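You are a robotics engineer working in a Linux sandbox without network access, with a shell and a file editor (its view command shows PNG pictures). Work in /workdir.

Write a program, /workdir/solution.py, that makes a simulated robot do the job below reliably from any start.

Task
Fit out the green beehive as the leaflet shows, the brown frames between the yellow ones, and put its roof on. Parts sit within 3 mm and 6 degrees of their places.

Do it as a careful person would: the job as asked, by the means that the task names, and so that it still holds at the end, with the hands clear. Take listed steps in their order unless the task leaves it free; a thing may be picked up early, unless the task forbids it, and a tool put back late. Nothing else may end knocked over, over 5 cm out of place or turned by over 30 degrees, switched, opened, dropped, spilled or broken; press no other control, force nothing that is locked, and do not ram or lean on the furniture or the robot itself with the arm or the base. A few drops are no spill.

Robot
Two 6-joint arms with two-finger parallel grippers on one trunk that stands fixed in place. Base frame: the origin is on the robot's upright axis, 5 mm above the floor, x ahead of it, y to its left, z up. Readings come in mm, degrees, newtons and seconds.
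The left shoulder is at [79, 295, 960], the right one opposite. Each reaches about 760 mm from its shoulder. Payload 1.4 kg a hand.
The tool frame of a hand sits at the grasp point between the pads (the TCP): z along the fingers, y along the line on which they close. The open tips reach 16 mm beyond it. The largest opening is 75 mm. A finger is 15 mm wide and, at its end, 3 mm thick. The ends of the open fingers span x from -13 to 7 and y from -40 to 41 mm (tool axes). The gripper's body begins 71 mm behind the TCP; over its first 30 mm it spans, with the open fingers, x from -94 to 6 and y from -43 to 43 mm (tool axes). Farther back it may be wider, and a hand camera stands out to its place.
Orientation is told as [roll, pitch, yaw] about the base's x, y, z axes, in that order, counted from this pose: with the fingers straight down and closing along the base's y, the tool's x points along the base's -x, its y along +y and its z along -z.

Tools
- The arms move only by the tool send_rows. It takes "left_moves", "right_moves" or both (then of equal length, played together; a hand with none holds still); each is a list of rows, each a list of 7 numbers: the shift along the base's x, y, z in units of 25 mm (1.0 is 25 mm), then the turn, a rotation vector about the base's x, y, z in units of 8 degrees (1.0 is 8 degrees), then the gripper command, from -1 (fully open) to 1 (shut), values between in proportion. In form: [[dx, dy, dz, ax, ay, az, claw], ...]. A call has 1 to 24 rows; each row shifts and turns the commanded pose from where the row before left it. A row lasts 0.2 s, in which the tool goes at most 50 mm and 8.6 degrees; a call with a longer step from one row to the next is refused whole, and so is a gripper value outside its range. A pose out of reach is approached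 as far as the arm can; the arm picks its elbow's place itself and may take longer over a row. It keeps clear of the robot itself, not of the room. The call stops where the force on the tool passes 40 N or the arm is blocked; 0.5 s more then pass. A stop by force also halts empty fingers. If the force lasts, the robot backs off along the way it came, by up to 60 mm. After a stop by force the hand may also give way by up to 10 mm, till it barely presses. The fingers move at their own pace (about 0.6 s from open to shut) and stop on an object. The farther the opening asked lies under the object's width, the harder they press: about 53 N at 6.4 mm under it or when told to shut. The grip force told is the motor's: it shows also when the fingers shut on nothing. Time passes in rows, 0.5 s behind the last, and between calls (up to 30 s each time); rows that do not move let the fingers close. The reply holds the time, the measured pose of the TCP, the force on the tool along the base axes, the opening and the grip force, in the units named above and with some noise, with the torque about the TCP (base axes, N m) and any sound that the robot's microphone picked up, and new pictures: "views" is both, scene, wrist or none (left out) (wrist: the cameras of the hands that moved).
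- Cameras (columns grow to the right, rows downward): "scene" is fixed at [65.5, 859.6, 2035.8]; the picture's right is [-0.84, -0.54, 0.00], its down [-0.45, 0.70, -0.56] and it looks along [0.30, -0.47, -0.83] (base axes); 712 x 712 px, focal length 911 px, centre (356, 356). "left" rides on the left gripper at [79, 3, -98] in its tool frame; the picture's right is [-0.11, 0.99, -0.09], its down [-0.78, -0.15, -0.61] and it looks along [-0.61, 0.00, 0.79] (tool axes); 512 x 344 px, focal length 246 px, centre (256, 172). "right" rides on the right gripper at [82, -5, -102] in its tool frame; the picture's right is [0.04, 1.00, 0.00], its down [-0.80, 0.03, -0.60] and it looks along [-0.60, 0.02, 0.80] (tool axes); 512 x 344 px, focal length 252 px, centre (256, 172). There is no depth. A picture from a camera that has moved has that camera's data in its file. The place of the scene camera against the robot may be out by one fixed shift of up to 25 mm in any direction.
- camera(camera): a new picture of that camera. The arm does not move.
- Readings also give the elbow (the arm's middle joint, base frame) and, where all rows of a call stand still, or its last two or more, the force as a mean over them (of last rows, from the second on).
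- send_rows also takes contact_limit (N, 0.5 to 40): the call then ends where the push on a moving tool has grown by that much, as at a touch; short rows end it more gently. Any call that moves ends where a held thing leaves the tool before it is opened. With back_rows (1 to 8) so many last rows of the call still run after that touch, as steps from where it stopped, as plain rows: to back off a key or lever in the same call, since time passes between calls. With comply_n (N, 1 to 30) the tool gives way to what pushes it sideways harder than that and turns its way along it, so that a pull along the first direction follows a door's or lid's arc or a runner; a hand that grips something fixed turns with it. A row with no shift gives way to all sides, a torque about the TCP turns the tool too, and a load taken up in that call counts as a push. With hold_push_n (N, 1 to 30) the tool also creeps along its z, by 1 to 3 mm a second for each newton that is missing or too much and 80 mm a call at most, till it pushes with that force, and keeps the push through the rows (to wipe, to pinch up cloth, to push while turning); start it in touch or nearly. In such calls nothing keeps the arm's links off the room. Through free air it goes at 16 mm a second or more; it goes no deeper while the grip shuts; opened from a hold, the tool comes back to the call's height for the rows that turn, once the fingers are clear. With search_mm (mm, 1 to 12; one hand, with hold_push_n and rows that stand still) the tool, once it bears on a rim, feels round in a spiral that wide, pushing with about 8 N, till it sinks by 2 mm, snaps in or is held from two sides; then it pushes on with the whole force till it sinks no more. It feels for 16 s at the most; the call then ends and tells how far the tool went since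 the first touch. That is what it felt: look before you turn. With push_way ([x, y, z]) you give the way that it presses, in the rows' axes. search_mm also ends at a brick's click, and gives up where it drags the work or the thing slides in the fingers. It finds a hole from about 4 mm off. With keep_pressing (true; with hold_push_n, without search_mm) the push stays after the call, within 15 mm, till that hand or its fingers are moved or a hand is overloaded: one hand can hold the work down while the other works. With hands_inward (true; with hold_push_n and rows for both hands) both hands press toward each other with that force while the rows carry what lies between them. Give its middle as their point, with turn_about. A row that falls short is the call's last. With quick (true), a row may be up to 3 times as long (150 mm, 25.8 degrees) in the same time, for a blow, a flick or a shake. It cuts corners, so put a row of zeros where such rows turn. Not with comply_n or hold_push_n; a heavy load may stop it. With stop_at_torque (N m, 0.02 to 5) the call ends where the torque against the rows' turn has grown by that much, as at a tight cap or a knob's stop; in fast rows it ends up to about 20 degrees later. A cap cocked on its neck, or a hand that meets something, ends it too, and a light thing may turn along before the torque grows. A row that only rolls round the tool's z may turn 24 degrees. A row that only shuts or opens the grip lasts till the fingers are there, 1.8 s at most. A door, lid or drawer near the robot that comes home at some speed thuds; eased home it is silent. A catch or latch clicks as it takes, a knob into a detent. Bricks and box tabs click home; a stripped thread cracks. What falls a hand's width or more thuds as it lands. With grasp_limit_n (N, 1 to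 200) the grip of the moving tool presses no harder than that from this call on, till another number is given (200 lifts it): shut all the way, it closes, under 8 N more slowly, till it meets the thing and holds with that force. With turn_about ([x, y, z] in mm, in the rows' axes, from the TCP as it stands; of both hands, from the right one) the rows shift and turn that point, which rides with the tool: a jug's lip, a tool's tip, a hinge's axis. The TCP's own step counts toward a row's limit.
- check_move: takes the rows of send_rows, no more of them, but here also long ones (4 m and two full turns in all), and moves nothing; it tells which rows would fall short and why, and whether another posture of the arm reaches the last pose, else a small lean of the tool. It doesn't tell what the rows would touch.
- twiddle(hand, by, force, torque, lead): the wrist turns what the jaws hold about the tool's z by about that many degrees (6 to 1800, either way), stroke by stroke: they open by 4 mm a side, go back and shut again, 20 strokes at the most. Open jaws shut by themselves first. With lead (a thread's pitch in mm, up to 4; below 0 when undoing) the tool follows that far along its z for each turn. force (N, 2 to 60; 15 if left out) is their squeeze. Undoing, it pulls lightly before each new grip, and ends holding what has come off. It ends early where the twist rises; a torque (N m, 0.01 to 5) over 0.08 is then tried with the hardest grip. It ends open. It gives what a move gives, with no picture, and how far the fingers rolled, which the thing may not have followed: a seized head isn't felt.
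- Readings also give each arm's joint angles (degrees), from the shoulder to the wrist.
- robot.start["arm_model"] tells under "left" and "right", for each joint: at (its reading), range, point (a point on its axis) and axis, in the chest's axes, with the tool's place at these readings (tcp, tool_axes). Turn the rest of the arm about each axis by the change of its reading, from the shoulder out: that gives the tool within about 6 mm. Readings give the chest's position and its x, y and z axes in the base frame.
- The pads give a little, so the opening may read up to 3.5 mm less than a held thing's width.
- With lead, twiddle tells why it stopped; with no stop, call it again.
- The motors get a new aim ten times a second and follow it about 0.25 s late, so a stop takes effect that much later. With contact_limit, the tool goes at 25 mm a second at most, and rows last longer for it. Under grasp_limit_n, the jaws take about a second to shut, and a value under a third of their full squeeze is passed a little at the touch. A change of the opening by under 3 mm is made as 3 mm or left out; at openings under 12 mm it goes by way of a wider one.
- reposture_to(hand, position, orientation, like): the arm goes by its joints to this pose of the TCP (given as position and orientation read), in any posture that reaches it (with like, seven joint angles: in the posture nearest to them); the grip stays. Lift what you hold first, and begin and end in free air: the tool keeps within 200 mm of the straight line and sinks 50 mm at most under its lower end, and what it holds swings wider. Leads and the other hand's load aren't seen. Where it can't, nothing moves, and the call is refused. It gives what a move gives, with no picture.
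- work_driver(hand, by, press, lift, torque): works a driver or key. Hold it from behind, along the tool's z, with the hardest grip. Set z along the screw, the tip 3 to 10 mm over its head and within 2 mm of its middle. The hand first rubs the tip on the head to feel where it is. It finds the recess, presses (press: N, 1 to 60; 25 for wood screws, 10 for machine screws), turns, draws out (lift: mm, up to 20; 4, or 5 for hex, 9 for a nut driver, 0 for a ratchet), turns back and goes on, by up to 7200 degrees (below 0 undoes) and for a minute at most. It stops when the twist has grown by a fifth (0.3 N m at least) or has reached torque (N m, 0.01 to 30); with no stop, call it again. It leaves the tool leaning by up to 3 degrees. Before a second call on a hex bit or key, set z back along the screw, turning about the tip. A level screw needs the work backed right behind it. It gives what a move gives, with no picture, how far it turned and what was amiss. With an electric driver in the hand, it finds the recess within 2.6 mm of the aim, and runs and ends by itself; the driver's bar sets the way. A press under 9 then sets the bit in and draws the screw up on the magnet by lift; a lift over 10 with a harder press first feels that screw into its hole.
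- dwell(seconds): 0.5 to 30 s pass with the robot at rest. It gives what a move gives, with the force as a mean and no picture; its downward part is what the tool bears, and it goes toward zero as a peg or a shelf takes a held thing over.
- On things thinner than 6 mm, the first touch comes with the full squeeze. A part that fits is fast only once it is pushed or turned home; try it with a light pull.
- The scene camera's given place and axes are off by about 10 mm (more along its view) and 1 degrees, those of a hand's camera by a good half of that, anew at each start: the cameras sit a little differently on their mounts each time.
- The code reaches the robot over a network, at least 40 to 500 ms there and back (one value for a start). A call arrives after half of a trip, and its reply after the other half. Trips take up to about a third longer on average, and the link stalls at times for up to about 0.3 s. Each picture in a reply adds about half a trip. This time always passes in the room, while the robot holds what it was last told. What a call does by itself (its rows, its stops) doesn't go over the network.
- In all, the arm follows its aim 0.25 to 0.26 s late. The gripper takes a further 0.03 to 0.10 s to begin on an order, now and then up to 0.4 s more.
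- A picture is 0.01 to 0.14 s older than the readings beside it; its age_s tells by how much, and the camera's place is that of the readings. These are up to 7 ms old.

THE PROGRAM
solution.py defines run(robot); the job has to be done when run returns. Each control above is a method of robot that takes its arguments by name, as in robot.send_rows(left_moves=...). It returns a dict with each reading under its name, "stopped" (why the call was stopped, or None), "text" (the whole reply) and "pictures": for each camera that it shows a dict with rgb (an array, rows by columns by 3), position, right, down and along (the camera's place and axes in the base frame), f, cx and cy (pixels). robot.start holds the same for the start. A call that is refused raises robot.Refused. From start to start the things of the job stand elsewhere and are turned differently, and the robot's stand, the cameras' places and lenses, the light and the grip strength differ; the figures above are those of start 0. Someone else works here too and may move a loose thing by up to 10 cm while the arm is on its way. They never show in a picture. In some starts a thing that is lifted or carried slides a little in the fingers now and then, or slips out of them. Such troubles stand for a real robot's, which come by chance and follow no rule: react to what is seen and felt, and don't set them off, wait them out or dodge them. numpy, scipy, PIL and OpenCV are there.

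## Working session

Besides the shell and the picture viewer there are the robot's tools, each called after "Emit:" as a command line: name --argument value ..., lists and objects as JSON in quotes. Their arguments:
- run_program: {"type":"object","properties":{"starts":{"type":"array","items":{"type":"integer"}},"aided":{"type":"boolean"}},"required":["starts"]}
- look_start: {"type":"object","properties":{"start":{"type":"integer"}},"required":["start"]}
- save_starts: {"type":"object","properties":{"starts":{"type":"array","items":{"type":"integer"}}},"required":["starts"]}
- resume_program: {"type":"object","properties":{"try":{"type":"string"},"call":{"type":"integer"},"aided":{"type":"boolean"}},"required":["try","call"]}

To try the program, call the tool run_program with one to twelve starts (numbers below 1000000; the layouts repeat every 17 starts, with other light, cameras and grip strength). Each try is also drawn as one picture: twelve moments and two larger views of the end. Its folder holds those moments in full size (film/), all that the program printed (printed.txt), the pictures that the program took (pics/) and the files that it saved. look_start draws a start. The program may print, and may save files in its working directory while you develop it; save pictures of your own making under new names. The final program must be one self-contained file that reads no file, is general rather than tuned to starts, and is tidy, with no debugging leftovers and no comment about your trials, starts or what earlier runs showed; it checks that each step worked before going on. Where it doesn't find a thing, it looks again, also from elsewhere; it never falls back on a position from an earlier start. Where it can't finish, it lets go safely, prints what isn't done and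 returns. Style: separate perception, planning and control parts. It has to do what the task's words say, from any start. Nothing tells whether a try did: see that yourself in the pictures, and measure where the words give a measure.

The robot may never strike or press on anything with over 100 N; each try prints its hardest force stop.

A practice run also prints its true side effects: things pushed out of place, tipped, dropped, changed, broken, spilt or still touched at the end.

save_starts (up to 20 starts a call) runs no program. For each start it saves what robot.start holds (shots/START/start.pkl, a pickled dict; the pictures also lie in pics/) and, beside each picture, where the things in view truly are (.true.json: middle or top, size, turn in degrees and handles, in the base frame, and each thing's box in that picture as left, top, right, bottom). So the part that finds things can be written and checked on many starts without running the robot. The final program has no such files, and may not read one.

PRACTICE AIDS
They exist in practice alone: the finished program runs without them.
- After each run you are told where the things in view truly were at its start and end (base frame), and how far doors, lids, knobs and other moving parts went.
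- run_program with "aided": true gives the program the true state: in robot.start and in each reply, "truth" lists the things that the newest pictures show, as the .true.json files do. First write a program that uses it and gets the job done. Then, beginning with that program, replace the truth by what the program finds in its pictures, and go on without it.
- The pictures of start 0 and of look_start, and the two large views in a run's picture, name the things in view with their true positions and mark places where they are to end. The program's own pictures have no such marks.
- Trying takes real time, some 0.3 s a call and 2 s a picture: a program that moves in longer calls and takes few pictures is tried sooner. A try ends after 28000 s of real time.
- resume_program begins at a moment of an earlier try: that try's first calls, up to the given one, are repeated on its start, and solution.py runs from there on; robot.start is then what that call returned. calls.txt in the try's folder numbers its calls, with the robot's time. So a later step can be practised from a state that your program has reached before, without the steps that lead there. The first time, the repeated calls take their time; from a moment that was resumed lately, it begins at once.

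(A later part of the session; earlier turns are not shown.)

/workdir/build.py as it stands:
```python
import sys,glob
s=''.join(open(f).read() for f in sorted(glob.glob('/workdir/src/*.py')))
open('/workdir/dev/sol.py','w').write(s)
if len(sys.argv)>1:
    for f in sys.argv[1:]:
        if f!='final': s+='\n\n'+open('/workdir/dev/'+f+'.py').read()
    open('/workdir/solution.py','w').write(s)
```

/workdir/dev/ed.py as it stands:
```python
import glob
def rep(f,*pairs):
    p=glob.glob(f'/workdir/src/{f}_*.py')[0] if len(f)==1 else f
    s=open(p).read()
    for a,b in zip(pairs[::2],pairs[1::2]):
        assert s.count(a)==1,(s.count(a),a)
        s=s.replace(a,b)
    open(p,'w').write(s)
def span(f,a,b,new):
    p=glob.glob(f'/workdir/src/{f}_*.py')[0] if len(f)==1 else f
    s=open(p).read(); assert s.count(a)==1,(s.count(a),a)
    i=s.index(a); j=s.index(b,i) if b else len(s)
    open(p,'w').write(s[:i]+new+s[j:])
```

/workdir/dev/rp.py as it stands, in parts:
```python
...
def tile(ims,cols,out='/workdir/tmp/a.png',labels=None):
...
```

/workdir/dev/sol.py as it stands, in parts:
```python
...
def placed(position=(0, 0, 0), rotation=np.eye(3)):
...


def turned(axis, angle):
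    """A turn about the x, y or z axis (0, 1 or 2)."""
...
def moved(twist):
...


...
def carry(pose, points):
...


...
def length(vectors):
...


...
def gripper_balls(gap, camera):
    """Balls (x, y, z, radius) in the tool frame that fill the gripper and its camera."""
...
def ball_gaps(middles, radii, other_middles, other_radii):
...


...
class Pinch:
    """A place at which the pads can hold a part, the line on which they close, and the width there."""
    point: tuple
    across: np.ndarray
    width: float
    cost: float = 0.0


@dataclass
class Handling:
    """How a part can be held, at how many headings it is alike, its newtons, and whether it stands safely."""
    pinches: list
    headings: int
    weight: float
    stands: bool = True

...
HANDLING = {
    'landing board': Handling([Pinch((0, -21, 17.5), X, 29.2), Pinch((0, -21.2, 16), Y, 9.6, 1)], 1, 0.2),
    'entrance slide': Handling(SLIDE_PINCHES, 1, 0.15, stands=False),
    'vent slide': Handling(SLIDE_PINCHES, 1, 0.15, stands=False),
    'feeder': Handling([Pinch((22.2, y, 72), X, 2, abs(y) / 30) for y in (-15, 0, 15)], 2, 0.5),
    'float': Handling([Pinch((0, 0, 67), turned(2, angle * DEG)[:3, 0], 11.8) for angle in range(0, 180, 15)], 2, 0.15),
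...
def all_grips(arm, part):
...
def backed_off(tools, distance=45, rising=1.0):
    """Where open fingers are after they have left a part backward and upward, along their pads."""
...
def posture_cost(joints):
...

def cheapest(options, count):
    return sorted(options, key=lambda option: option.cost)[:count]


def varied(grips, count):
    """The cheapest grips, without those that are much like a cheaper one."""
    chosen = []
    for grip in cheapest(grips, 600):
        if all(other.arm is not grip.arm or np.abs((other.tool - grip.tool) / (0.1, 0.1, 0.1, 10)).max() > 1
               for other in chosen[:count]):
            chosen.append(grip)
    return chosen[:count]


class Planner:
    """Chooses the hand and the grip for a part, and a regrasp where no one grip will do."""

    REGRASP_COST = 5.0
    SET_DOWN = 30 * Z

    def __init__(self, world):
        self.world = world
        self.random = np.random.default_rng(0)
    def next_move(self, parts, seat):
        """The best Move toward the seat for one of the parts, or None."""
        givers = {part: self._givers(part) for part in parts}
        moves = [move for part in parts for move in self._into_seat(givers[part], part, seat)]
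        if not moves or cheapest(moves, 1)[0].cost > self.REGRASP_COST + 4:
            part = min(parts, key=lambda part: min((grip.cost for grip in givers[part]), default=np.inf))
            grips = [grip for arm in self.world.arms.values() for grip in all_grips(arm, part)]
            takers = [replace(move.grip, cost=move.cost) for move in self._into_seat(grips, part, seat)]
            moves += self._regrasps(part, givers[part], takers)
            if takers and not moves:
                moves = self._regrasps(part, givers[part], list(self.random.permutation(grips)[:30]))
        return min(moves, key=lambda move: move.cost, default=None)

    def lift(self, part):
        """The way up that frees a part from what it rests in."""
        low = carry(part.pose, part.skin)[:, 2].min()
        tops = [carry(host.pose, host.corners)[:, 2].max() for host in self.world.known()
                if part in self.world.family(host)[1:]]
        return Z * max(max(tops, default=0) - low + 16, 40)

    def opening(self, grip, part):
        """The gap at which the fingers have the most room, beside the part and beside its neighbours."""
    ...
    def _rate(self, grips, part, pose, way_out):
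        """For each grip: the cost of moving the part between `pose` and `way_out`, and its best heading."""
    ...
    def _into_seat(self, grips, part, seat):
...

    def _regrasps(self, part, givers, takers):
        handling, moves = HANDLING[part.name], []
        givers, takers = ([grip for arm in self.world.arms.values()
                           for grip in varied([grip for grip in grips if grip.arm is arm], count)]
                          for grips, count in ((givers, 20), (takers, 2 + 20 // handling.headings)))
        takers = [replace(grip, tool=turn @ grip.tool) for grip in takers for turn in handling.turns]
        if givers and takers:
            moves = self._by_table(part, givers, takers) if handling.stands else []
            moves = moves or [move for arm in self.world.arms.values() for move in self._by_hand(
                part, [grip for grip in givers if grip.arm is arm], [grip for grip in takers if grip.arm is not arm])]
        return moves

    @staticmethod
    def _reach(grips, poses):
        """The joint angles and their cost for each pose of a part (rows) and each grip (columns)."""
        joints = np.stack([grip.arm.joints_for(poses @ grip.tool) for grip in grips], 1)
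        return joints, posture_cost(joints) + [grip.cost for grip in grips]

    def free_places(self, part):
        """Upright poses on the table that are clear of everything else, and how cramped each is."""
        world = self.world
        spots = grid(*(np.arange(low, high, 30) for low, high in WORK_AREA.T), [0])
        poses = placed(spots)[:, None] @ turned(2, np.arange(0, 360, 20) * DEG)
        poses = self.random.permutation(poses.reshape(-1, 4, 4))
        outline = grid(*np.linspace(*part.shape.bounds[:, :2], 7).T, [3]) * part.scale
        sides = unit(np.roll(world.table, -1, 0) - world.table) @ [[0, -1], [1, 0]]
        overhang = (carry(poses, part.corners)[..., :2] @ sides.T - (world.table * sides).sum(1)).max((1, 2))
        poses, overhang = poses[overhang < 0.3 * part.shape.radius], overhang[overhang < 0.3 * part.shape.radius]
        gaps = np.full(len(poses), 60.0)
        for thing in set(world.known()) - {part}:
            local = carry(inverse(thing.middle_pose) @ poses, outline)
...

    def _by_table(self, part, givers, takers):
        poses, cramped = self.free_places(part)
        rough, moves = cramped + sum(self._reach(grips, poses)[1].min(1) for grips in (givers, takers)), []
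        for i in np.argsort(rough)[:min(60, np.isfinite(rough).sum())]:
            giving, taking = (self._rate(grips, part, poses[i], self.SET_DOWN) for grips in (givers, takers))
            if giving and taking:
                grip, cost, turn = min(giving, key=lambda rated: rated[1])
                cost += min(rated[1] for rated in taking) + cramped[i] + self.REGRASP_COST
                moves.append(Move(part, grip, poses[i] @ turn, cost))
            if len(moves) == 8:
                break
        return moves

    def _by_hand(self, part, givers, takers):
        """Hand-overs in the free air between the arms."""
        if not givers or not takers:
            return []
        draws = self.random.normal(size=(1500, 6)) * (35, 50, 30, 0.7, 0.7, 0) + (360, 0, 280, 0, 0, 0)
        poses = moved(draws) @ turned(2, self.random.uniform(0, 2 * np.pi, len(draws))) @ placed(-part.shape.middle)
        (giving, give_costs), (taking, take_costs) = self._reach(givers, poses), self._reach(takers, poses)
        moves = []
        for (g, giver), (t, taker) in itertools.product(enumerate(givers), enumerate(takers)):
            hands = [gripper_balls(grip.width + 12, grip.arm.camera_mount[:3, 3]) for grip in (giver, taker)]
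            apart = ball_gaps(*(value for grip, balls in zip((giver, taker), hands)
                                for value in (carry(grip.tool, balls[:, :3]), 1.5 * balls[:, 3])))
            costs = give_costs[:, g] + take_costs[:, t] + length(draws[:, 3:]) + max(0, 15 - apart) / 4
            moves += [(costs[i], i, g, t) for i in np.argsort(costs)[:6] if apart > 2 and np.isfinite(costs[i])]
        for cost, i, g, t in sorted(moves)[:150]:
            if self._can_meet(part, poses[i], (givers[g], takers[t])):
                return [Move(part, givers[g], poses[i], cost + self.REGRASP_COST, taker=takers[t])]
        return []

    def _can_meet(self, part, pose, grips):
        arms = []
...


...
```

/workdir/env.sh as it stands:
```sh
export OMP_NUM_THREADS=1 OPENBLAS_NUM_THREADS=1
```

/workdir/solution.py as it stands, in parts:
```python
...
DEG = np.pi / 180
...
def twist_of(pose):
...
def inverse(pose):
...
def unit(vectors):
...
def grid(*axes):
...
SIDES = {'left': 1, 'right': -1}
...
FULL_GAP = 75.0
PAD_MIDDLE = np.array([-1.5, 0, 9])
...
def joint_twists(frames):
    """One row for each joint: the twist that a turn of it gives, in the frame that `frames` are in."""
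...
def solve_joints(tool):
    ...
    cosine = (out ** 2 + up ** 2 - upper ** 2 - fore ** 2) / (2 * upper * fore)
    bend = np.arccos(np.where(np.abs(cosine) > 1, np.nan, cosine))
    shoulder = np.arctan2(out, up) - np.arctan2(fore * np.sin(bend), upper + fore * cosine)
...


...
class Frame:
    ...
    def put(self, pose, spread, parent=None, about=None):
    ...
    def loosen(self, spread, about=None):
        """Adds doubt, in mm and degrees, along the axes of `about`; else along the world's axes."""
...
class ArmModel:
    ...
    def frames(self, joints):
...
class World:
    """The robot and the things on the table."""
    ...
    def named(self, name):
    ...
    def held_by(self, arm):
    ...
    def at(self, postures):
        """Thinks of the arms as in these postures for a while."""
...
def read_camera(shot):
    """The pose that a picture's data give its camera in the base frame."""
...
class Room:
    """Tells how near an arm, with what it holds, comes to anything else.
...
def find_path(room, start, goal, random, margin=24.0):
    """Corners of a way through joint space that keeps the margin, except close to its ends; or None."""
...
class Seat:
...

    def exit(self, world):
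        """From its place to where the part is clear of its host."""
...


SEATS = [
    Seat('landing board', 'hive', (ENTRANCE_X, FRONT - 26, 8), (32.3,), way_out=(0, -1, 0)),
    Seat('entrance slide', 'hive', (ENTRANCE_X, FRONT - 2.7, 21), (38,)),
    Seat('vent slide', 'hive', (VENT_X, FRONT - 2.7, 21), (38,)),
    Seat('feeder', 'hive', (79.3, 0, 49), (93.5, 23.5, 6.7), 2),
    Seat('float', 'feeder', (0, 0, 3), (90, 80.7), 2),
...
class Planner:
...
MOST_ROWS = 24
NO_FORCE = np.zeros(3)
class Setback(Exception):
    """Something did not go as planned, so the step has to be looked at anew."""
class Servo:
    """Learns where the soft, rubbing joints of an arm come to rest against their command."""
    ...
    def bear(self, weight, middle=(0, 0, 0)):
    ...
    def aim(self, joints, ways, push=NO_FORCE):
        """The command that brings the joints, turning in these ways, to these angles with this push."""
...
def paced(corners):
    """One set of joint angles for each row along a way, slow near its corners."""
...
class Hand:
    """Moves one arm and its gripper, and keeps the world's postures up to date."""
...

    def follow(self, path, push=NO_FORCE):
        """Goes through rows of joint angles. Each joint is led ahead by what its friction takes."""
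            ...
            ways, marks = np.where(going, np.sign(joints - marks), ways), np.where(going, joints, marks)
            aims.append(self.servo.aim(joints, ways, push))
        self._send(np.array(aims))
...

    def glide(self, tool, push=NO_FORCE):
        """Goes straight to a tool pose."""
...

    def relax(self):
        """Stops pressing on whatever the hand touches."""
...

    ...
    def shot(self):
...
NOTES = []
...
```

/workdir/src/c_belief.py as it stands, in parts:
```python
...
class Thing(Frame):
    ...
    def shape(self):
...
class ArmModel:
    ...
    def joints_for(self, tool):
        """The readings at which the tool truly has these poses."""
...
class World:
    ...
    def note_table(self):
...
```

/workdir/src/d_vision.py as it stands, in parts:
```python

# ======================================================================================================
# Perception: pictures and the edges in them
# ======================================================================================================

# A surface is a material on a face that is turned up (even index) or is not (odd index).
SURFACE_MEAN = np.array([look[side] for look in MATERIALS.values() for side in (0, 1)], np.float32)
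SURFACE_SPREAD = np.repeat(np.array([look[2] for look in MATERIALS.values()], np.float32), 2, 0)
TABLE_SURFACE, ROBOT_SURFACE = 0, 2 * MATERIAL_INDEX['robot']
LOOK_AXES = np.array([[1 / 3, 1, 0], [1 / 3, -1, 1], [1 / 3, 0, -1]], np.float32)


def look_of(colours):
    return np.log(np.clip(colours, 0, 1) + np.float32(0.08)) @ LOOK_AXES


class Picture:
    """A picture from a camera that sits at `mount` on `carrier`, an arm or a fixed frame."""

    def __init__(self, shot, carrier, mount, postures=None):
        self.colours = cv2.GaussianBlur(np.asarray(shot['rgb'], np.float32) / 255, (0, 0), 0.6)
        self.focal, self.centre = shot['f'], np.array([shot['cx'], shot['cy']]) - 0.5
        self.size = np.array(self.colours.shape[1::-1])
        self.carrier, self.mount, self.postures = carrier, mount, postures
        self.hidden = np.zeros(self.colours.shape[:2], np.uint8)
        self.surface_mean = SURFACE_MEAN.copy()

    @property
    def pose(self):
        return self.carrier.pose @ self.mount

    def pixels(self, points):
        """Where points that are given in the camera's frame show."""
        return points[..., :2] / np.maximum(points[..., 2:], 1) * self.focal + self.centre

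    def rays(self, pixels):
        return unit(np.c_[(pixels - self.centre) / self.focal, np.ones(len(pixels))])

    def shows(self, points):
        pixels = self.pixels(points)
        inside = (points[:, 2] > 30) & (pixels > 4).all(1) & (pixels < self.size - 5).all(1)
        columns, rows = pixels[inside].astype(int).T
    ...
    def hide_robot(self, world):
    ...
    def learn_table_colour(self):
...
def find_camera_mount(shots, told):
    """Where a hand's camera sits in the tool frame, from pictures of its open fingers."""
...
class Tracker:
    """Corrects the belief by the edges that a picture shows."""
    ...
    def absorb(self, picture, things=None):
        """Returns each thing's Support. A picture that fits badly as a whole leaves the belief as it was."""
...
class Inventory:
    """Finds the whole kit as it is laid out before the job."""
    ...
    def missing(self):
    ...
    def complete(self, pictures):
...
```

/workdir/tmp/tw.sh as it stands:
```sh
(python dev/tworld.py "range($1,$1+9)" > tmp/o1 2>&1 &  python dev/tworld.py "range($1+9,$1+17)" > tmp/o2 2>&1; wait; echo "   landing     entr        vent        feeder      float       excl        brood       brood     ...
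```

```bash
cd /workdir && . ./env.sh && cd dev && python - <<'EOF'
from ed import *
span('e',"def varied(","class Planner",'''def varied(grips, spacing, count):
    """The cheapest grips of each arm, without those that are much like a cheaper one."""
    chosen = {grip.arm: [] for grip in grips}
    for grip in sorted(grips, key=cost_of):
        if len(chosen[grip.arm]) < count and all(np.abs((other.tool - grip.tool) / (1, 1, 1, 50)).max() > spacing
                                                 for other in chosen[grip.arm]):
            chosen[grip.arm].append(grip)
    return sum(chosen.values(), [])


''')
span('e',"def cheapest(","def varied",'''def cost_of(option):
    return option.cost


''')
span('e',"        if not moves or cheapest(","    def lift(",'''        if min(map(cost_of, moves), default=np.inf) > self.REGRASP_COST + 4:
            part = min(parts, key=lambda part: min(map(cost_of, givers[part]), default=np.inf))
            grips = [grip for arm in self.world.arms.values() for grip in all_grips(arm, part)]
            givers, last = varied(givers[part], 0.15, 40), self._into_seat(grips, part, seat)
            moves += self._regrasps(part, givers, last)
            moves = moves or self._regrasps(part, givers, self._regrasps(part, varied(grips, 0.4, 90), last))
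        return min(moves, key=cost_of, default=None)

''')
span('e',"    def _regrasps(","    @staticmethod\n    def _reach",'''    def _regrasps(self, part, givers, next_moves):
        """Moves of the givers after which one of the next moves can begin."""
        handling, moves = HANDLING[part.name], []
        takers = varied([replace(move.grip, cost=move.cost) for move in next_moves], 0.15, 3 + 36 // handling.headings)
        takers = [replace(grip, tool=turn @ grip.tool) for grip in takers for turn in handling.turns]
        if givers and takers:
            moves = self._by_table(part, givers, takers) if handling.stands else []
            moves = moves or [move for arm in self.world.arms.values() for move in self._by_hand(
                part, [grip for grip in givers if grip.arm is arm], [grip for grip in takers if grip.arm is not arm])]
        return moves

''')
span('e',"    def _by_table(","    def _can_meet",'''    def _by_table(self, part, givers, takers):
        """Regrasps for which the part is set down."""
        poses, cramped = self.free_places(part)
        rough, moves = cramped + sum(self._reach(grips, poses).min(1) for grips in (givers, takers)), []
        for tried, i in enumerate(np.argsort(rough)[:min(60, np.isfinite(rough).sum())]):
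            taking = [cost for _, cost, _ in self._rate(takers, part, poses[i], self.SET_DOWN)]
            moves += [Move(part, grip, poses[i] @ turn, cost + min(taking) + cramped[i] + self.REGRASP_COST)
                      for grip, cost, turn in taking and self._rate(givers, part, poses[i], self.SET_DOWN)]
            if moves and tried > 8:
                break
        return moves

    def _by_hand(self, part, givers, takers):
        """Hand-overs in the free air between the arms."""
        if not givers or not takers:
            return []
        draws = self.random.normal(size=(1500, 6)) * (35, 50, 30, 0.7, 0.7, 0) + (360, 0, 280, 0, 0, 0)
        poses = moved(draws) @ turned(2, self.random.uniform(0, 2 * np.pi, len(draws))) @ placed(-part.shape.middle)
        taking, moves = self._reach(takers, poses) + length(draws[:, 3:])[:, None], []
        hands = [taker.balls() for taker in takers]
        for giver, giving in zip(givers, self._reach(givers, poses).T):
            apart = np.array([ball_gaps(*giver.balls(), *hand) for hand in hands])
            costs = giving[:, None] + taking + np.where(apart > 2, np.maximum(0, 15 - apart) / 3, np.inf)
            for i in np.argsort(costs.min(1))[:5]:
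                taker = takers[costs[i].argmin()]
                if np.isfinite(costs[i].min()) and self._can_meet(part, poses[i], (giver, taker)):
                    moves.append(Move(part, giver, poses[i], costs[i].min() + self.REGRASP_COST, taker=taker))
                    break
        return moves

''')
span('e',"    def _reach(","    def free_places",'''    def _reach(grips, poses):
        """The cost of the arm's posture for each pose of a part (rows) and each grip (columns)."""
        return np.transpose([grip.cost + posture_cost(grip.arm.joints_for(poses @ grip.tool)) for grip in grips])

''')
rep('e','''    width: float
    cost: float = 0.0


@dataclass
class Move:''','''    width: float
    cost: float = 0.0

    def balls(self):
        """The open hand in the part's frame, with room to spare."""
        balls = gripper_balls(self.width + 12, self.arm.camera_mount[:3, 3])
        return carry(self.tool, balls[:, :3]), 1.4 * balls[:, 3]


@dataclass
class Move:''')
EOF
cd .. && python build.py && bash tmp/tw.sh 0
```

```text
   landing     entr        vent        feeder      float       excl        brood       brood       honey       honey       crown       bung        plug        roof
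 0 r8Tr32/5    l12Hr-88Hl44/2 l-0Hr-88Hl44/2 l32/1       l36/1       r64/8       r64/4       r56Hl48/1   r68Hl40/1   r80Hl24/2   r52/6       l32/3       l-20/1      l36/1       16
 1 r28/6       l36/7       r40/3       l60/8       l-0Tr36/1   r48/3       r60/3       r64/5       r52/2       r56Hl44/4   r-0Tr44/1   r36/3       l44/4       l12Tr60/4   11
 2 r-4Tr32/1   l44Hr-88Hl40/2 l28Hr-88Hl44/2 r24/0       r44/2       r28/1       r36/1       r40/1       r32/1       r48/5       r-40/1      r-24/1      r-36/1      l24Tr44/2   14
 3 l-0Tl32/1   l44/2       l16Hr124Hl44/2 l44/1       r44/2       r52/4       r64/5       r64Hl44/1   r56/3       r64Hl24/2   r48/5       l44/4       l24/2       l48Hr68/2   13
 4 r32/1       l40/7       r36Hl-88Hr44/2 l20Tr32/1   r52/3       r36/2       r36/1       r36/1       r36/1       r32/4       l48/2       r32/3       r28/3       l52/3       10
 5 l32/1       l-32Hr68/3  r-40Hl60/2  r60/6       l-0Tr32/1   r36/2       r40/2       r44/2       r40/1       r48/6       XXX         r32/3       l36/4       l64/6       11
 6 r32/4       r40Hl-56/4  l12Hr-88Hl72Hr44/2 l36/1       l44/2       r64/8       r56/3       r60/3       r68Hl32/0   XXX         r48/2       l28/3       l-8/1       l24/0       19
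 7 r28/11      l40/2       l40/2       r32/1       l28Tr28/1   r40/2       r48/2       r56/3       r44/2       r64Hl36/3   r-0Tr32/1   r-40/2      l32/3       l28Tr52/2   12
 8 l32/1       l40/2       l40/2       l28Tr32/1   r40/5       r44/2       r52/2       r60/3       r48/2       r56Hl44/4   r40/1       r24/2       l40/3       l20Tr48/2   9
 9 l32/1       r48/3       r40/2       l24Tr28/1   r28/1       r36/2       r44/2       r48/2       r40/1       r52/8       r-40/1      r24/2       r32/3       l36Tr-40/1  8
10 l-0Tl32/1   l40/2       l40/2       l56/3       r40/2       r32/2       r40/2       r48/3       r32/1       r52/8       r-8Tr28/1   r16/2       r28/3       l16Tr56/5   9
11 r32/1       l56Hr64/3   l-52Hr52/2  l44Tr32/1   r32/1       r40/2       r44/2       r52/3       r40/2       r52/8       r-4Tr32/1   r32/3       r36/3       l44Hr68/3   9
12 l-0Tl32/1   l12Hr-88Hl44/2 l-0Hr124Hl44/2 l48/2       l52/3       r48/4       r52/3       r60/4       r52/3       r60Hl24/2   l40/1       l40/3       l-24/1      l32/1       15
13 l-4Tl32/3   l40/3       l44/3       l20/0       l20/0       r52/6       r64/5       r60Hl40/1   r60/4       r64Hl36/4   l32/1       l-20/2      l-0/1       l16/0       10
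14 l-4Tl32/1   l44/3       r44/3       l28Tr28/1   l-4Tr28/1   r32/2       r36/1       r40/2       r36/1       r44/6       r-32Tr28/1  r-40/2      r28/4       l60/4       12
15 l32/2       l44/3       l44/3       l60/9       l36/1       r68Hl36/2   r68Hl40/1   r56Hl44/1   r56Hl48/1   r56Hl44/5   l48/2       r-8/2       r32/4       l52Tr24/0   13
16 l36/1       l12Hr-88Hl44/2 l12Hr124Hl44/2 l36/1       l40/1       r64/8       r64Hl40/1   XXX         r56/3       r68Hl32/3   l32/1       l-40/3      l-8/2       l28/0       21
```

```bash
cd /workdir && . ./env.sh && cd dev && python - <<'EOF'
from ed import *
rep('a',"np.arccos(np.where(np.abs(cosine) > 1, np.nan, cosine))","np.arccos(np.where(np.abs(cosine) > 1.05, np.nan, np.clip(cosine, -1, 1)))")
rep('g','''    def follow(self, path, push=NO_FORCE):''','''    def follow(self, path, push=NO_FORCE, urge=0.0):''',
"aims.append(self.servo.aim(joints, ways, push))","aims.append(self.servo.aim(joints, ways, push) + ways * urge)")
span('g',"    def relax(self):",None,'''    def settle(self, tool, points, slack, loose=NO_FORCE):
        """Nudges the tool till the points that ride on it are within `slack` of where `tool` has them.

        A miss along `loose` counts little. Joints move in jerks, so each nudge moves as few as will do.
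        """
        weights, urge = np.eye(3) - 0.75 * np.outer(loose, loose), np.zeros(6)
        choices = grid(*[(0, 1)] * 6)[1:, None]
        for _ in range(6):
            before, spots = self.joints, carry(self.arm.pose, points)
            misses = (carry(tool, points) - spots) @ weights
            if length(misses).max() < slack:
                return
            twists = joint_twists(self.arm.frames(before))[:, None]
            slopes = ((twists[..., :3] + np.cross(twists[..., 3:], spots)) @ weights).reshape(6, -1).T * choices
            turns = np.linalg.solve(slopes.swapaxes(1, 2) @ slopes + 200 * len(points) * np.eye(6),
                                    slopes.swapaxes(1, 2) @ misses.reshape(-1, 1))
            left = ((slopes @ turns - misses.reshape(-1, 1)) ** 2).sum((1, 2)) \\
                + ((slopes * 0.6 * Servo.SCATTER) ** 2).sum((1, 2))
            turn = turns[left.argmin(), :, 0]
            self.follow((before + np.sign(turn) * np.maximum(np.abs(turn), 0.6 * Servo.SCATTER))[None], urge=urge)
            stuck = np.abs(self.joints - before) < 0.3 * np.abs(turn)
            urge = np.where(stuck, urge + 0.5 * Servo.SCATTER, 0)

    def relax(self):
        """Stops pressing on whatever the hand touches."""
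        self.follow(self.joints[None])

    def set_gap(self, gap):
        self.claw = float(np.clip(1 - 2 * gap / FULL_GAP, -1, 1))
        self.follow(np.tile(self.joints, (4, 1)))


class Insertion:
    """Brings a held part straight into its seat, feeling for each narrow opening on the way."""

    def __init__(self, hand, part, seat, watch):
        self.hand, self.part, self.seat, self.watch = hand, part, seat, watch
        self.way_out = unit(seat.exit(hand.world))
        self.random = np.random.default_rng()

    @property
    def goal(self):
        return self.seat.pose_for(self.part, self.hand.world)

    @property
    def left(self):
        """How far each corner of the part has still to go."""
        return (carry(self.part.pose, self.part.corners) - carry(self.goal, self.part.corners)) @ self.way_out

    def tool(self, left):
        return placed(left * self.way_out) @ self.goal @ inverse(self.part.local_pose)

    def run(self):
        for gate in np.multiply(self.seat.gates, self.part.scale):
            if self.left.mean() > gate + 8:
                self._advance(gate + 4, gate + 10, 0)
            if self.left.max() > gate - 2.5:
                self._advance(max(gate - 6, 0), gate - 2.5, 1)
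        self._advance(0, 1.5, 1.5)

    def _advance(self, aim, enough, force):
        start = max(self.left.mean(), aim + 8)
        for attempt in range(4):
            if attempt:
                self.hand.glide(self.tool(start))
                self.watch()
            if force and aim + 4 < enough + 3:
                self.hand.settle(self.tool(start), carry(self.part.local_pose, self.part.corners), 0.9, self.way_out)
            trace('lined up', self)
            self.hand.glide(self.tool(aim), -force * self.way_out)
            for reach in (2, 3.5, 5, None):
                self.watch()
                trace(f'aim {aim:.0f} then {reach}', self)
                if self.left.max() < enough:
                    return
                if reach:
                    self._rub(reach, 2.5)
        raise Setback(f'the {self.part.name} does not go in')

    def _rub(self, reach, force):
        """Circles and twists the part on what stops it, pressing lightly, so that it drops in."""
        time = np.linspace(0, 1, 2 * MOST_ROWS - 2)
        angles, radii = 2 * np.pi * (5 * time + self.random.random()), reach * np.sin(np.pi * time) ** 0.7
        sideways = np.linalg.svd(self.way_out[None])[2][1:]
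        twists = np.c_[radii[:, None] * np.c_[np.cos(angles), np.sin(angles)] @ sideways,
                       np.outer(radii * np.sin(0.6 * angles) * 0.6 * DEG, self.way_out)]
        middle = placed(self.part.middle)
        tools = middle @ moved(twists) @ inverse(middle) @ self.tool(self.left.mean())
        self.hand.follow(self.hand.arm.joints_for(tools), -force * self.way_out)
''')
rep('e','''    def exit(self, world):''','''    def pose_for(self, part, world):
        """The seat's pose at the heading that is nearest to the part's."""
        return max(self.pose(world) @ HANDLING[self.part].turns, key=lambda pose: pose[:3, 0] @ part.pose[:3, 0])

    def holds(self, part, world):
        """Whether the part sits in this seat, well within what the task allows."""
        miss = inverse(self.pose_for(part, world)) @ part.pose
        middle = part.shape.middle * part.scale
        turn = twist_of(miss)[3:] * (1, 1, HANDLING[self.part].headings < 3)
        return length(carry(miss, middle[None])[0] - middle) < 2.6 and length(turn) < 5 * DEG

    def exit(self, world):''')
open('/workdir/src/d_vision.py','a').write('''

class Eyes:
    """Takes pictures and keeps the belief up to date with them."""

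    def __init__(self, robot, world):
        self.robot, self.world, self.tracker = robot, world, Tracker(world)
        told = world.base.pose @ read_camera(robot.start['pictures']['scene'])
        world.scene_camera.put(told, (14, 14, 18, 0.8, 0.8, 0.8), world.base)

    def shoot(self, camera):
        postures = {hand: arm.posture for hand, arm in self.world.arms.items()}
        return {**self.robot.camera(camera=camera)['pictures'][camera], 'camera': camera, 'postures': postures}

    def develop(self, shot):
        arm = self.world.arms.get(shot['camera'])
        picture = Picture(shot, arm or self.world.scene_camera, arm.camera_mount if arm else np.eye(4), shot['postures'])
        with self.world.at(picture.postures):
            picture.hide_robot(self.world)
            picture.learn_table_colour()
        return picture

    def look(self, camera):
        """Returns the Support of each thing in view, and counts how often in a row a thing was not there."""
        supports = self.tracker.absorb(self.develop(self.shoot(camera)))
        for thing, support in supports.items():
            if support.expected > 20 and not 0.42 < support.share < 0.55:
                thing.misses = thing.misses + 1 if support.share < 0.5 else 0
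        return supports
''')
open('/workdir/src/h_job.py','w').write('''

# ======================================================================================================
# The job
# ======================================================================================================

# Postures of the left arm; those of the right arm are their mirror images.
REST = np.array([45, 0, 100, 78, 0, 0]) * DEG
SURVEY = np.array([(38, 10, 90, 78, 0, 10), (8, 10, 90, 78, 0, -6), (-24, 10, 90, 84, 0, 0), (-42, 26, 66, 80, 6, 0),
                   (-14, 38, 52, 70, -8, -8), (-12, 38, 50, 80, -10, 70), (14, 38, 52, 70, 8, 8),
                   (24, 38, 50, 80, 12, -70), (-14, 38, 50, 80, 12, -60)]) * DEG


def mirrored(joints, arm):
    side = SIDES[arm.hand]
    return joints * (side, 1, 1, 1, side, side)


def trace(*args):
    pass


class Job:
    """Goes through the leaflet's steps."""

    def __init__(self, robot):
        self.world = world = World()
        self.hands = {arm: Hand(robot, world, arm) for arm in world.arms.values()}
        self.eyes, self.planner = Eyes(robot, world), Planner(world)
        self.seated = {}

    def run(self):
        self.survey()
        for seat in SEATS:
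            for _ in range(5):
                try:
                    self.fit(seat)
                    break
                except Setback as setback:
                    print(f'Setback: {setback}.')
        for arm in self.hands:
            self.park(arm)

    # ---- looking

    def survey(self):
        shots = []
        for arm, hand in self.hands.items():
            for index, joints in enumerate(mirrored(SURVEY, arm)):
                if index == 4:
                    arm.camera_mount = find_camera_mount(shots[-4:], arm.camera_mount)
                    hand.set_gap(4)
                hand.follow(paced([hand.joints, joints]))
                shots.append(self.eyes.shoot(arm.hand))
            hand.follow(paced([hand.joints, mirrored(REST, arm)]))
        inventory = Inventory(self.eyes.tracker)
        inventory.complete([self.eyes.develop(shot) for shot in shots + [self.eyes.shoot('scene')]])
        self.world.note_table()
        trace('survey', inventory.missing())

    def confirm(self, arm, thing):
        """Looks with the arm's camera and makes sure that the thing is where it is believed to be."""
        supports = self.eyes.look(arm.hand)
        if thing.misses:
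            raise Setback(f'the {thing.name} is not where it was')

    # ---- moving

    def travel(self, arm, joints):
        load = self.world.held_by(arm)
        room = Room(self.world, arm, arm.posture.gap, load and (load, load.local_pose), in_transit=True)
        corners = np.isfinite(joints).all() and find_path(room, arm.posture.joints, joints, self.planner.random)
        if not corners:
            raise Setback(f'no free way for the {arm.hand} arm')
        self.hands[arm].follow(paced(corners))

    def park(self, arm):
        if length(arm.posture.joints - mirrored(REST, arm)) > 5 * DEG:
            self.travel(arm, mirrored(REST, arm))

    # ---- handling

    def fit(self, seat):
        parts = [part for part in self.world.named(seat.part) if part not in self.seated.values()]
        parts = [part for part in parts if part.parent in self.hands] or parts
        for _ in range(5):
            move = self.planner.next_move(parts, seat)
            trace('move', move)
            if move is None:
                raise Setback(f'no way to bring the {seat.part} to its place')
            part, arm = move.part, move.grip.arm
            parts = [part]
            self.park(self.world.other(arm))
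            if part.parent is not arm:
                self.pick(part, move.grip)
            if move.seat:
                return self.insert(part, move)
            if move.taker:
                self.hand_over(part, move)
            else:
                self.set_down(part, move)

    def take_hold(self, part, grip, rising):
        arm, hand = grip.arm, self.hands[grip.arm]
        gap = self.planner.opening(grip, part)
        pads = PAD_MIDDLE + grid((-8, 8), (-gap / 2, gap / 2), [0])
        hand.set_gap(gap)
        self.travel(arm, arm.joints_for(backed_off(part.pose @ grip.tool, 45 if rising else 70, rising)))
        for distance in (24, 0):
            self.confirm(arm, part)
            tool = backed_off(part.pose @ grip.tool, distance, rising)
            hand.glide(tool)
            hand.settle(tool, pads, 1.5, tool[:3, 2] * bool(distance))
        self.confirm(arm, part)
        trace('before grasp', part, grip)
        hand.set_gap(0)
        if abs(hand.gap - grip.width + 1.5) > 4:
            hand.set_gap(gap)
            hand.glide(backed_off(arm.pose, 45, rising))
            raise Setback(f'the {part.name} is not between the fingers')
        # The pads bring the part to their middle and turn it parallel to themselves.
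        slid = twist_of(inverse(arm.pose) @ part.pose @ grip.tool) * (1, 0, 1, 0, 1, 0)
        part.put(arm.pose @ moved(slid) @ inverse(grip.tool), (1, 0.5, 1, 1, 1.5, 1), arm, arm.pose)
        hand.servo.bear(HANDLING[part.name].weight, carry(part.local_pose, part.shape.core[None])[0])
        hand.grip = grip

    def let_go(self, arm, part, host, rising=1):
        hand = self.hands[arm]
        gap = self.planner.opening(replace(hand.grip, tool=inverse(part.pose) @ arm.pose), part)
        hand.servo.bear(0)
        hand.relax()
        hand.set_gap(gap)
        if part.parent is arm:
            part.put(part.pose, (1, 1, 1.5, 1, 1, 1), host, placed(part.middle))
        hand.glide(backed_off(arm.pose, 45 if rising else 70, rising))

    def watch(self, arm, part, slide=0.3):
        part.loosen(slide * np.array([1, 0.3, 1, 0.5, 1.5, 0.5]), arm.pose)
        self.confirm(arm, part)

    def pick(self, part, grip):
        arm, lift = grip.arm, self.planner.lift(part)
        self.take_hold(part, grip, 1)
        self.hands[arm].glide(placed(lift) @ arm.pose)
        self.watch(arm, part, 1.5)
        trace('lifted', part, grip)

    def bring(self, part, pose):
        arm = part.parent
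        self.travel(arm, arm.joints_for(pose @ inverse(part.local_pose)))
        self.watch(arm, part, 1.5)

    def insert(self, part, move):
        arm, seat, world = part.parent, move.seat, self.world
        self.bring(part, placed(seat.exit(world)) @ move.pose)
        Insertion(self.hands[arm], part, seat, lambda: self.watch(arm, part)).run()
        self.let_go(arm, part, world[seat.host])
        self.confirm(arm, part)
        trace('seated', part, seat, world)
        if not seat.holds(part, world):
            raise Setback(f'the {part.name} does not sit right')
        self.seated[id(seat)] = part

    def set_down(self, part, move):
        arm = part.parent
        self.bring(part, placed(Planner.SET_DOWN) @ move.pose)
        self.hands[arm].glide(move.pose @ inverse(part.local_pose), -1.5 * Z)
        self.let_go(arm, part, None)
        self.confirm(arm, part)

    def hand_over(self, part, move):
        giver = part.parent
        self.bring(part, move.pose)
        self.take_hold(part, move.taker, 0)
        self.let_go(giver, part, None, 0)
        self.watch(move.taker.arm, part, 1.5)


def run(robot):
    Job(robot).run()
''')
open('/workdir/dev/tr.py','w').write('''
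_U = np.array([1, 1, 1, DEG, DEG, DEG])
def _f(v): return '[' + ' '.join(f'{x:.1f}' for x in np.ravel(v)) + ']'
def _miss(part, goal):
    m = placed(part.shape.middle * part.scale); return _f(twist_of(inverse(goal @ m) @ part.pose @ m) / _U)
def trace(what, *a):
    n = len(ROBOT.calls) - 1; tilt = lambda g: f"{g.arm.hand[0]}{np.degrees(np.arctan2(-g.tool[2,0],-g.tool[2,2])):.0f} w{g.width:.0f} {_f(carry(g.tool, PAD_MIDDLE[None]))}"
    if a and isinstance(a[0], Insertion): print(n, '   ', what, _miss(a[0].part, a[0].goal), f'max {a[0].left.max():.1f}', LAST[0])
    elif what == 'move': m = a[0]; print(n, 'MOVE', m and (m.part.name, tilt(m.grip), round(float(m.cost), 1), 'seat' if m.seat else tilt(m.taker) if m.taker else 'table'), 'cpu', round(_time.process_time()))
    elif what in ('before grasp', 'lifted'): print(n, '  ', what, _f(twist_of(inverse(a[1].arm.pose) @ a[0].pose @ a[1].tool) / _U), 'gap', a[1].arm.posture.gap, LAST[0])
    elif what == 'seated': print(n, '  SEATED', a[0].name, _miss(a[0], a[1].pose_for(a[0], a[2])), LAST[0])
    else: print(n, what, *a)
LAST = ['']
_look = Eyes.look
def _logged_look(self, camera, *a, **k):
    before = pickle.dumps(state_of(self.world)); s = _look(self, camera, *a, **k)
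    NOTES.append((len(ROBOT.calls) - 1, camera, before, self.world.belief.mean.copy()))
    LAST[0] = ' '.join(f'{t.name[:5]}:{u.share:.2f}/{u.expected:.0f}' for t, u in s.items() if t.name == 'hive' or isinstance(t.parent, ArmModel) or (u.share < .55 and u.expected > 20))
    return s
Eyes.look = _logged_look
def state_of(W):
    ref = lambda p: None if p is None else p.hand if isinstance(p, ArmModel) else W.things.index(p)
    return dict(mean=W.belief.mean, cov=W.belief.cov, things=[(t.name, ref(t.parent), t.anchor, t.misses) for t in W.things], table=W.table, scene=W.scene_camera.anchor,
                arms={h: (a.posture.joints, a.posture.gap, a.posture.play, a.camera_mount) for h, a in W.arms.items()})
''')
EOF
cd .. && python build.py log tr && python -c "import solution"
```

```text
(no output)
```

Emit:
run_program --starts '[9,8]' --aided true

```text
start 9: the program ran to its end; ended at 2117 s after 921 calls; force stops 0; side effects: hive brood1 on the floor; hive float on the floor; hive bung on the floor; hive roof is still touched; picture: runs/011_start9/film.png
truly, at the start (base frame, mm): hive box middle [550.0, -103.0, 824.0], turned -98.0 degrees; honey frame middle [498.0, -335.0, 826.0], turned 76.0 degrees; brood frame middle [508.0, -296.0, 826.0], turned 76.0 degrees; brood frame middle [469.0, -452.0, 826.0], turned 76.0 degrees; honey frame middle [479.0, -413.0, 826.0], turned 76.0 degrees; queen excluder middle [488.0, -374.0, 820.0], turned -105.0 degrees; syrup feeder middle [609.0, 170.0, 793.0], turned -102.0 degrees; cork float middle [329.0, 158.0, 789.0], turned 171.0 degrees; crown board middle [293.0, -385.0, 763.0], turned -101.0 degrees; cell plug middle [271.0, -201.0, 762.0], turned -110.0 degrees; feed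 bung middle [337.0, -74.0, 762.0], turned -128.0 degrees; hive roof middle [500.0, 346.0, 782.0], turned -22.0 degrees; entrance slide middle [470.0, 178.0, 787.0], turned -1.0 degrees; vent slide middle [414.0, 179.0, 787.0], turned -1.0 degrees; landing board middle [317.0, 31.0, 761.0], turned -136.0 degrees; frame rest middle [488.0, -374.0, 811.0], turned -104.0 degrees
truly, at the end (base frame, mm): hive box middle [566.0, -111.0, 824.0], turned -99.0 degrees; honey frame middle [414.0, -104.0, 775.0], turned -90.0 degrees; brood frame middle [527.0, -286.0, 826.0], turned 76.0 degrees; honey frame middle [495.0, -402.0, 826.0], turned 76.0 degrees; syrup feeder middle [347.0, -205.0, 774.0], turned 11.0 degrees; crown board middle [583.0, -115.0, 909.0], turned -99.0 degrees; cell plug middle [253.0, -199.0, 762.0], turned -105.0 degrees; hive roof middle [489.0, 344.0, 809.0], turned -21.0 degrees; entrance slide middle [452.0, -79.0, 758.0], turned -149.0 degrees; vent slide middle [417.0, 180.0, 787.0], turned 0.0 degrees; frame rest middle [503.0, -363.0, 811.0], turned -103.0 degrees; leaflet middle [859.0, 274.0, 892.0], turned -103.0 degrees
rd does not go in.
903 MOVE None cpu 135
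Setback: no way to bring the crown board to its place.
903 MOVE None cpu 135
Setback: no way to bring the crown board to its place.
903 MOVE None cpu 135
Setback: no way to bring the crown board to its place.
903 MOVE None cpu 135
Setback: no way to bring the crown board to its place.
903 MOVE ('feed bung', 'r28 w41 [0.0 0.0 20.0]', 2.4, 'seat') cpu 136
Setback: the feed bung is not where it was.
908 MOVE None cpu 147
Setback: no way to bring the feed bung to its place.
908 MOVE None cpu 158
Setback: no way to bring the feed bung to its place.
908 MOVE None cpu 168
Setback: no way to bring the feed bung to its place.
908 MOVE None cpu 178
Setback: no way to bring the feed bung to its place.
908 MOVE None cpu 179
Setback: no way to bring the cell plug to its place.
908 MOVE None cpu 181
Setback: no way to bring the cell plug to its place.
908 MOVE None cpu 182
Setback: no way to bring the cell plug to its place.
908 MOVE None cpu 184
Setback: no way to bring the cell plug to its place.
908 MOVE None cpu 185
Setback: no way to bring the cell plug to its place.
908 MOVE ('roof', 'l48 w17 [15.8 0.0 55.2]', 11.0, 'r-40 w17 [-15.8 0.0 55.2]') cpu 186
918    before grasp [-0.8 -0.7 1.7 -0.4 0.3 0.0] gap 39.3 hive:0.51/162 brood:0.13/13
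921    lifted [-1.3 -0.3 1.6 -0.6 0.4 -0.7] gap 18.8 hive:0.58/107 roof:0.70/122 brood:0.50/5
Setback: no free way for the left arm.
921 MOVE ('roof', 'l48 w20 [17.8 -0.2 55.2]', 8.1, 'r-40 w17 [-15.8 0.0 55.1]') cpu 191
Setback: no free way for the left arm.
921 MOVE ('roof', 'l48 w20 [17.8 -0.2 55.2]', 7.9, 'r-40 w17 [-15.8 0.0 55.1]') cpu 195
Setback: no free way for the left arm.
921 MOVE ('roof', 'l48 w20 [17.8 -0.2 55.2]', 8.0, 'r-40 w17 [-15.8 0.0 55.1]') cpu 199
Setback: no free way for the left arm.
921 MOVE ('roof', 'l48 w20 [17.8 -0.2 55.2]', 7.9, 'r-40 w17 [-15.8 0.0 55.1]') cpu 203
Setback: no free way for the left arm.
Traceback (most recent call last):
  File "solution.py", line 2133, in run
    try: _run(ROBOT)
         ~~~~^^^^^^^
  File "solution.py", line 2110, in run
    Job(robot).run()
    ~~~~~~~~~~~~~~^^
  File "solution.py", line 1972, in run
    self.park(arm)
    ~~~~~~~~~^^^^^
  File "solution.py", line 2009, in park
    self.travel(arm, mirrored(REST, arm))
    ~~~~~~~~~~~^^^^^^^^^^^^^^^^^^^^^^^^^^
  File "solution.py", line 2004, in travel
    raise Setback(f'no free way for the {arm.hand} arm')
<run_path>.Setback: no free way for the left arm
calls 922 cpu 211

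start 8: the program ran to its end; ended at 1814 s after 703 calls; force stops 0; side effects: hive float on the floor; picture: runs/011_start8/film.png
truly, at the start (base frame, mm): hive box middle [554.0, -62.0, 822.0], turned -106.0 degrees; honey frame middle [515.0, -339.0, 823.0], turned 90.0 degrees; brood frame middle [514.0, -461.0, 823.0], turned -90.0 degrees; brood frame middle [514.0, -421.0, 823.0], turned 90.0 degrees; honey frame middle [515.0, -298.0, 823.0], turned -90.0 degrees; queen excluder middle [515.0, -380.0, 817.0], turned 90.0 degrees; syrup feeder middle [609.0, 127.0, 790.0], turned -96.0 degrees; cork float middle [466.0, 176.0, 786.0], turned -104.0 degrees; crown board middle [334.0, -340.0, 759.0], turned -108.0 degrees; cell plug middle [405.0, -124.0, 758.0], turned -90.0 degrees; feed bung middle [304.0, -101.0, 758.0], turned -98.0 degrees; hive roof middle [609.0, 297.0, 778.0], turned -13.0 degrees; entrance slide middle [362.0, 118.0, 783.0], turned -94.0 degrees; vent slide middle [367.0, 180.0, 783.0], turned -94.0 degrees; landing board middle [386.0, -31.0, 757.0], turned -119.0 degrees; frame rest middle [515.0, -380.0, 808.0], turned -90.0 degrees
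truly, at the end (base frame, mm): hive box middle [641.0, -90.0, 822.0], turned -106.0 degrees; honey frame middle [515.0, -339.0, 823.0], turned 90.0 degrees; brood frame middle [514.0, -461.0, 823.0], turned -90.0 degrees; brood frame middle [514.0, -421.0, 823.0], turned 90.0 degrees; honey frame middle [515.0, -298.0, 823.0], turned -90.0 degrees; queen excluder middle [515.0, -380.0, 817.0], turned 90.0 degrees; syrup feeder middle [245.0, -433.0, 779.0], turned -113.0 degrees; cork float middle [-224.0, -120.0, 38.0], turned 73.0 degrees; crown board middle [334.0, -340.0, 759.0], turned -108.0 degrees; cell plug middle [405.0, -124.0, 758.0], turned -90.0 degrees; feed bung middle [304.0, -101.0, 758.0], turned -98.0 degrees; hive roof middle [609.0, 297.0, 778.0], turned -13.0 degrees; entrance slide middle [482.0, 18.0, 760.0], turned -107.0 degrees; vent slide middle [452.0, -88.0, 750.0], turned -106.0 degrees; landing board middle [498.0, 10.0, 757.0], turned -106.0 degrees; slide holder middle [370.0, 149.0, 759.0], turned -94.0 degrees
0 20.9]', 1.1, 'seat') cpu 288
Setback: no free way for the right arm.
691 MOVE ('crown board', 'r40 w16 [0.0 0.0 20.9]', 1.1, 'seat') cpu 293
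Setback: no free way for the right arm.
692 MOVE ('crown board', 'r40 w16 [0.0 0.0 20.9]', 1.1, 'seat') cpu 298
Setback: no free way for the right arm.
693 MOVE ('feed bung', 'r-0 w42 [0.0 0.0 20.3]', 0.3, 'seat') cpu 304
Setback: no free way for the right arm.
694 MOVE ('feed bung', 'r-0 w42 [0.0 0.0 20.3]', 0.3, 'seat') cpu 311
Setback: no free way for the right arm.
695 MOVE ('feed bung', 'r-0 w42 [0.0 0.0 20.3]', 0.3, 'seat') cpu 319
Setback: no free way for the right arm.
696 MOVE ('feed bung', 'r-0 w42 [0.0 0.0 20.3]', 0.3, 'seat') cpu 327
Setback: no free way for the right arm.
697 MOVE ('feed bung', 'r-0 w42 [0.0 0.0 20.3]', 0.3, 'seat') cpu 334
Setback: no free way for the right arm.
698 MOVE ('cell plug', 'r-0 w33 [0.0 0.0 20.3]', 0.3, 'seat') cpu 342
Setback: no free way for the right arm.
699 MOVE ('cell plug', 'r-0 w33 [0.0 0.0 20.3]', 0.3, 'seat') cpu 351
Setback: no free way for the right arm.
700 MOVE ('cell plug', 'r-0 w33 [0.0 0.0 20.3]', 0.3, 'seat') cpu 359
Setback: no free way for the right arm.
701 MOVE ('cell plug', 'r-0 w33 [0.0 0.0 20.3]', 0.3, 'seat') cpu 368
Setback: no free way for the right arm.
702 MOVE ('cell plug', 'r-0 w33 [0.0 0.0 20.3]', 0.3, 'seat') cpu 377
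Setback: no free way for the right arm.
703 MOVE ('roof', 'l20 w17 [0.0 0.0 56.2]', 17.1, 'table') cpu 384
Setback: no free way for the right arm.
703 MOVE ('roof', 'l20 w17 [0.0 0.0 56.2]', 17.1, 'table') cpu 389
Setback: no free way for the right arm.
703 MOVE ('roof', 'l20 w17 [0.0 0.0 56.2]', 17.1, 'table') cpu 395
Setback: no free way for the right arm.
703 MOVE ('roof', 'l20 w17 [0.0 0.0 56.2]', 17.1, 'table') cpu 400
Setback: no free way for the right arm.
703 MOVE ('roof', 'l20 w17 [0.0 0.0 56.2]', 17.1, 'table') cpu 405
Setback: no free way for the right arm.
Traceback (most recent call last):
  File "solution.py", line 2133, in run
    try: _run(ROBOT)
         ~~~~^^^^^^^
  File "solution.py", line 2110, in run
    Job(robot).run()
    ~~~~~~~~~~~~~~^^
  File "solution.py", line 1972, in run
    self.park(arm)
    ~~~~~~~~~^^^^^
  File "solution.py", line 2009, in park
    self.travel(arm, mirrored(REST, arm))
    ~~~~~~~~~~~^^^^^^^^^^^^^^^^^^^^^^^^^^
  File "solution.py", line 2004, in travel
    raise Setback(f'no free way for the {arm.hand} arm')
<run_path>.Setback: no free way for the right arm
calls 704 cpu 416
```

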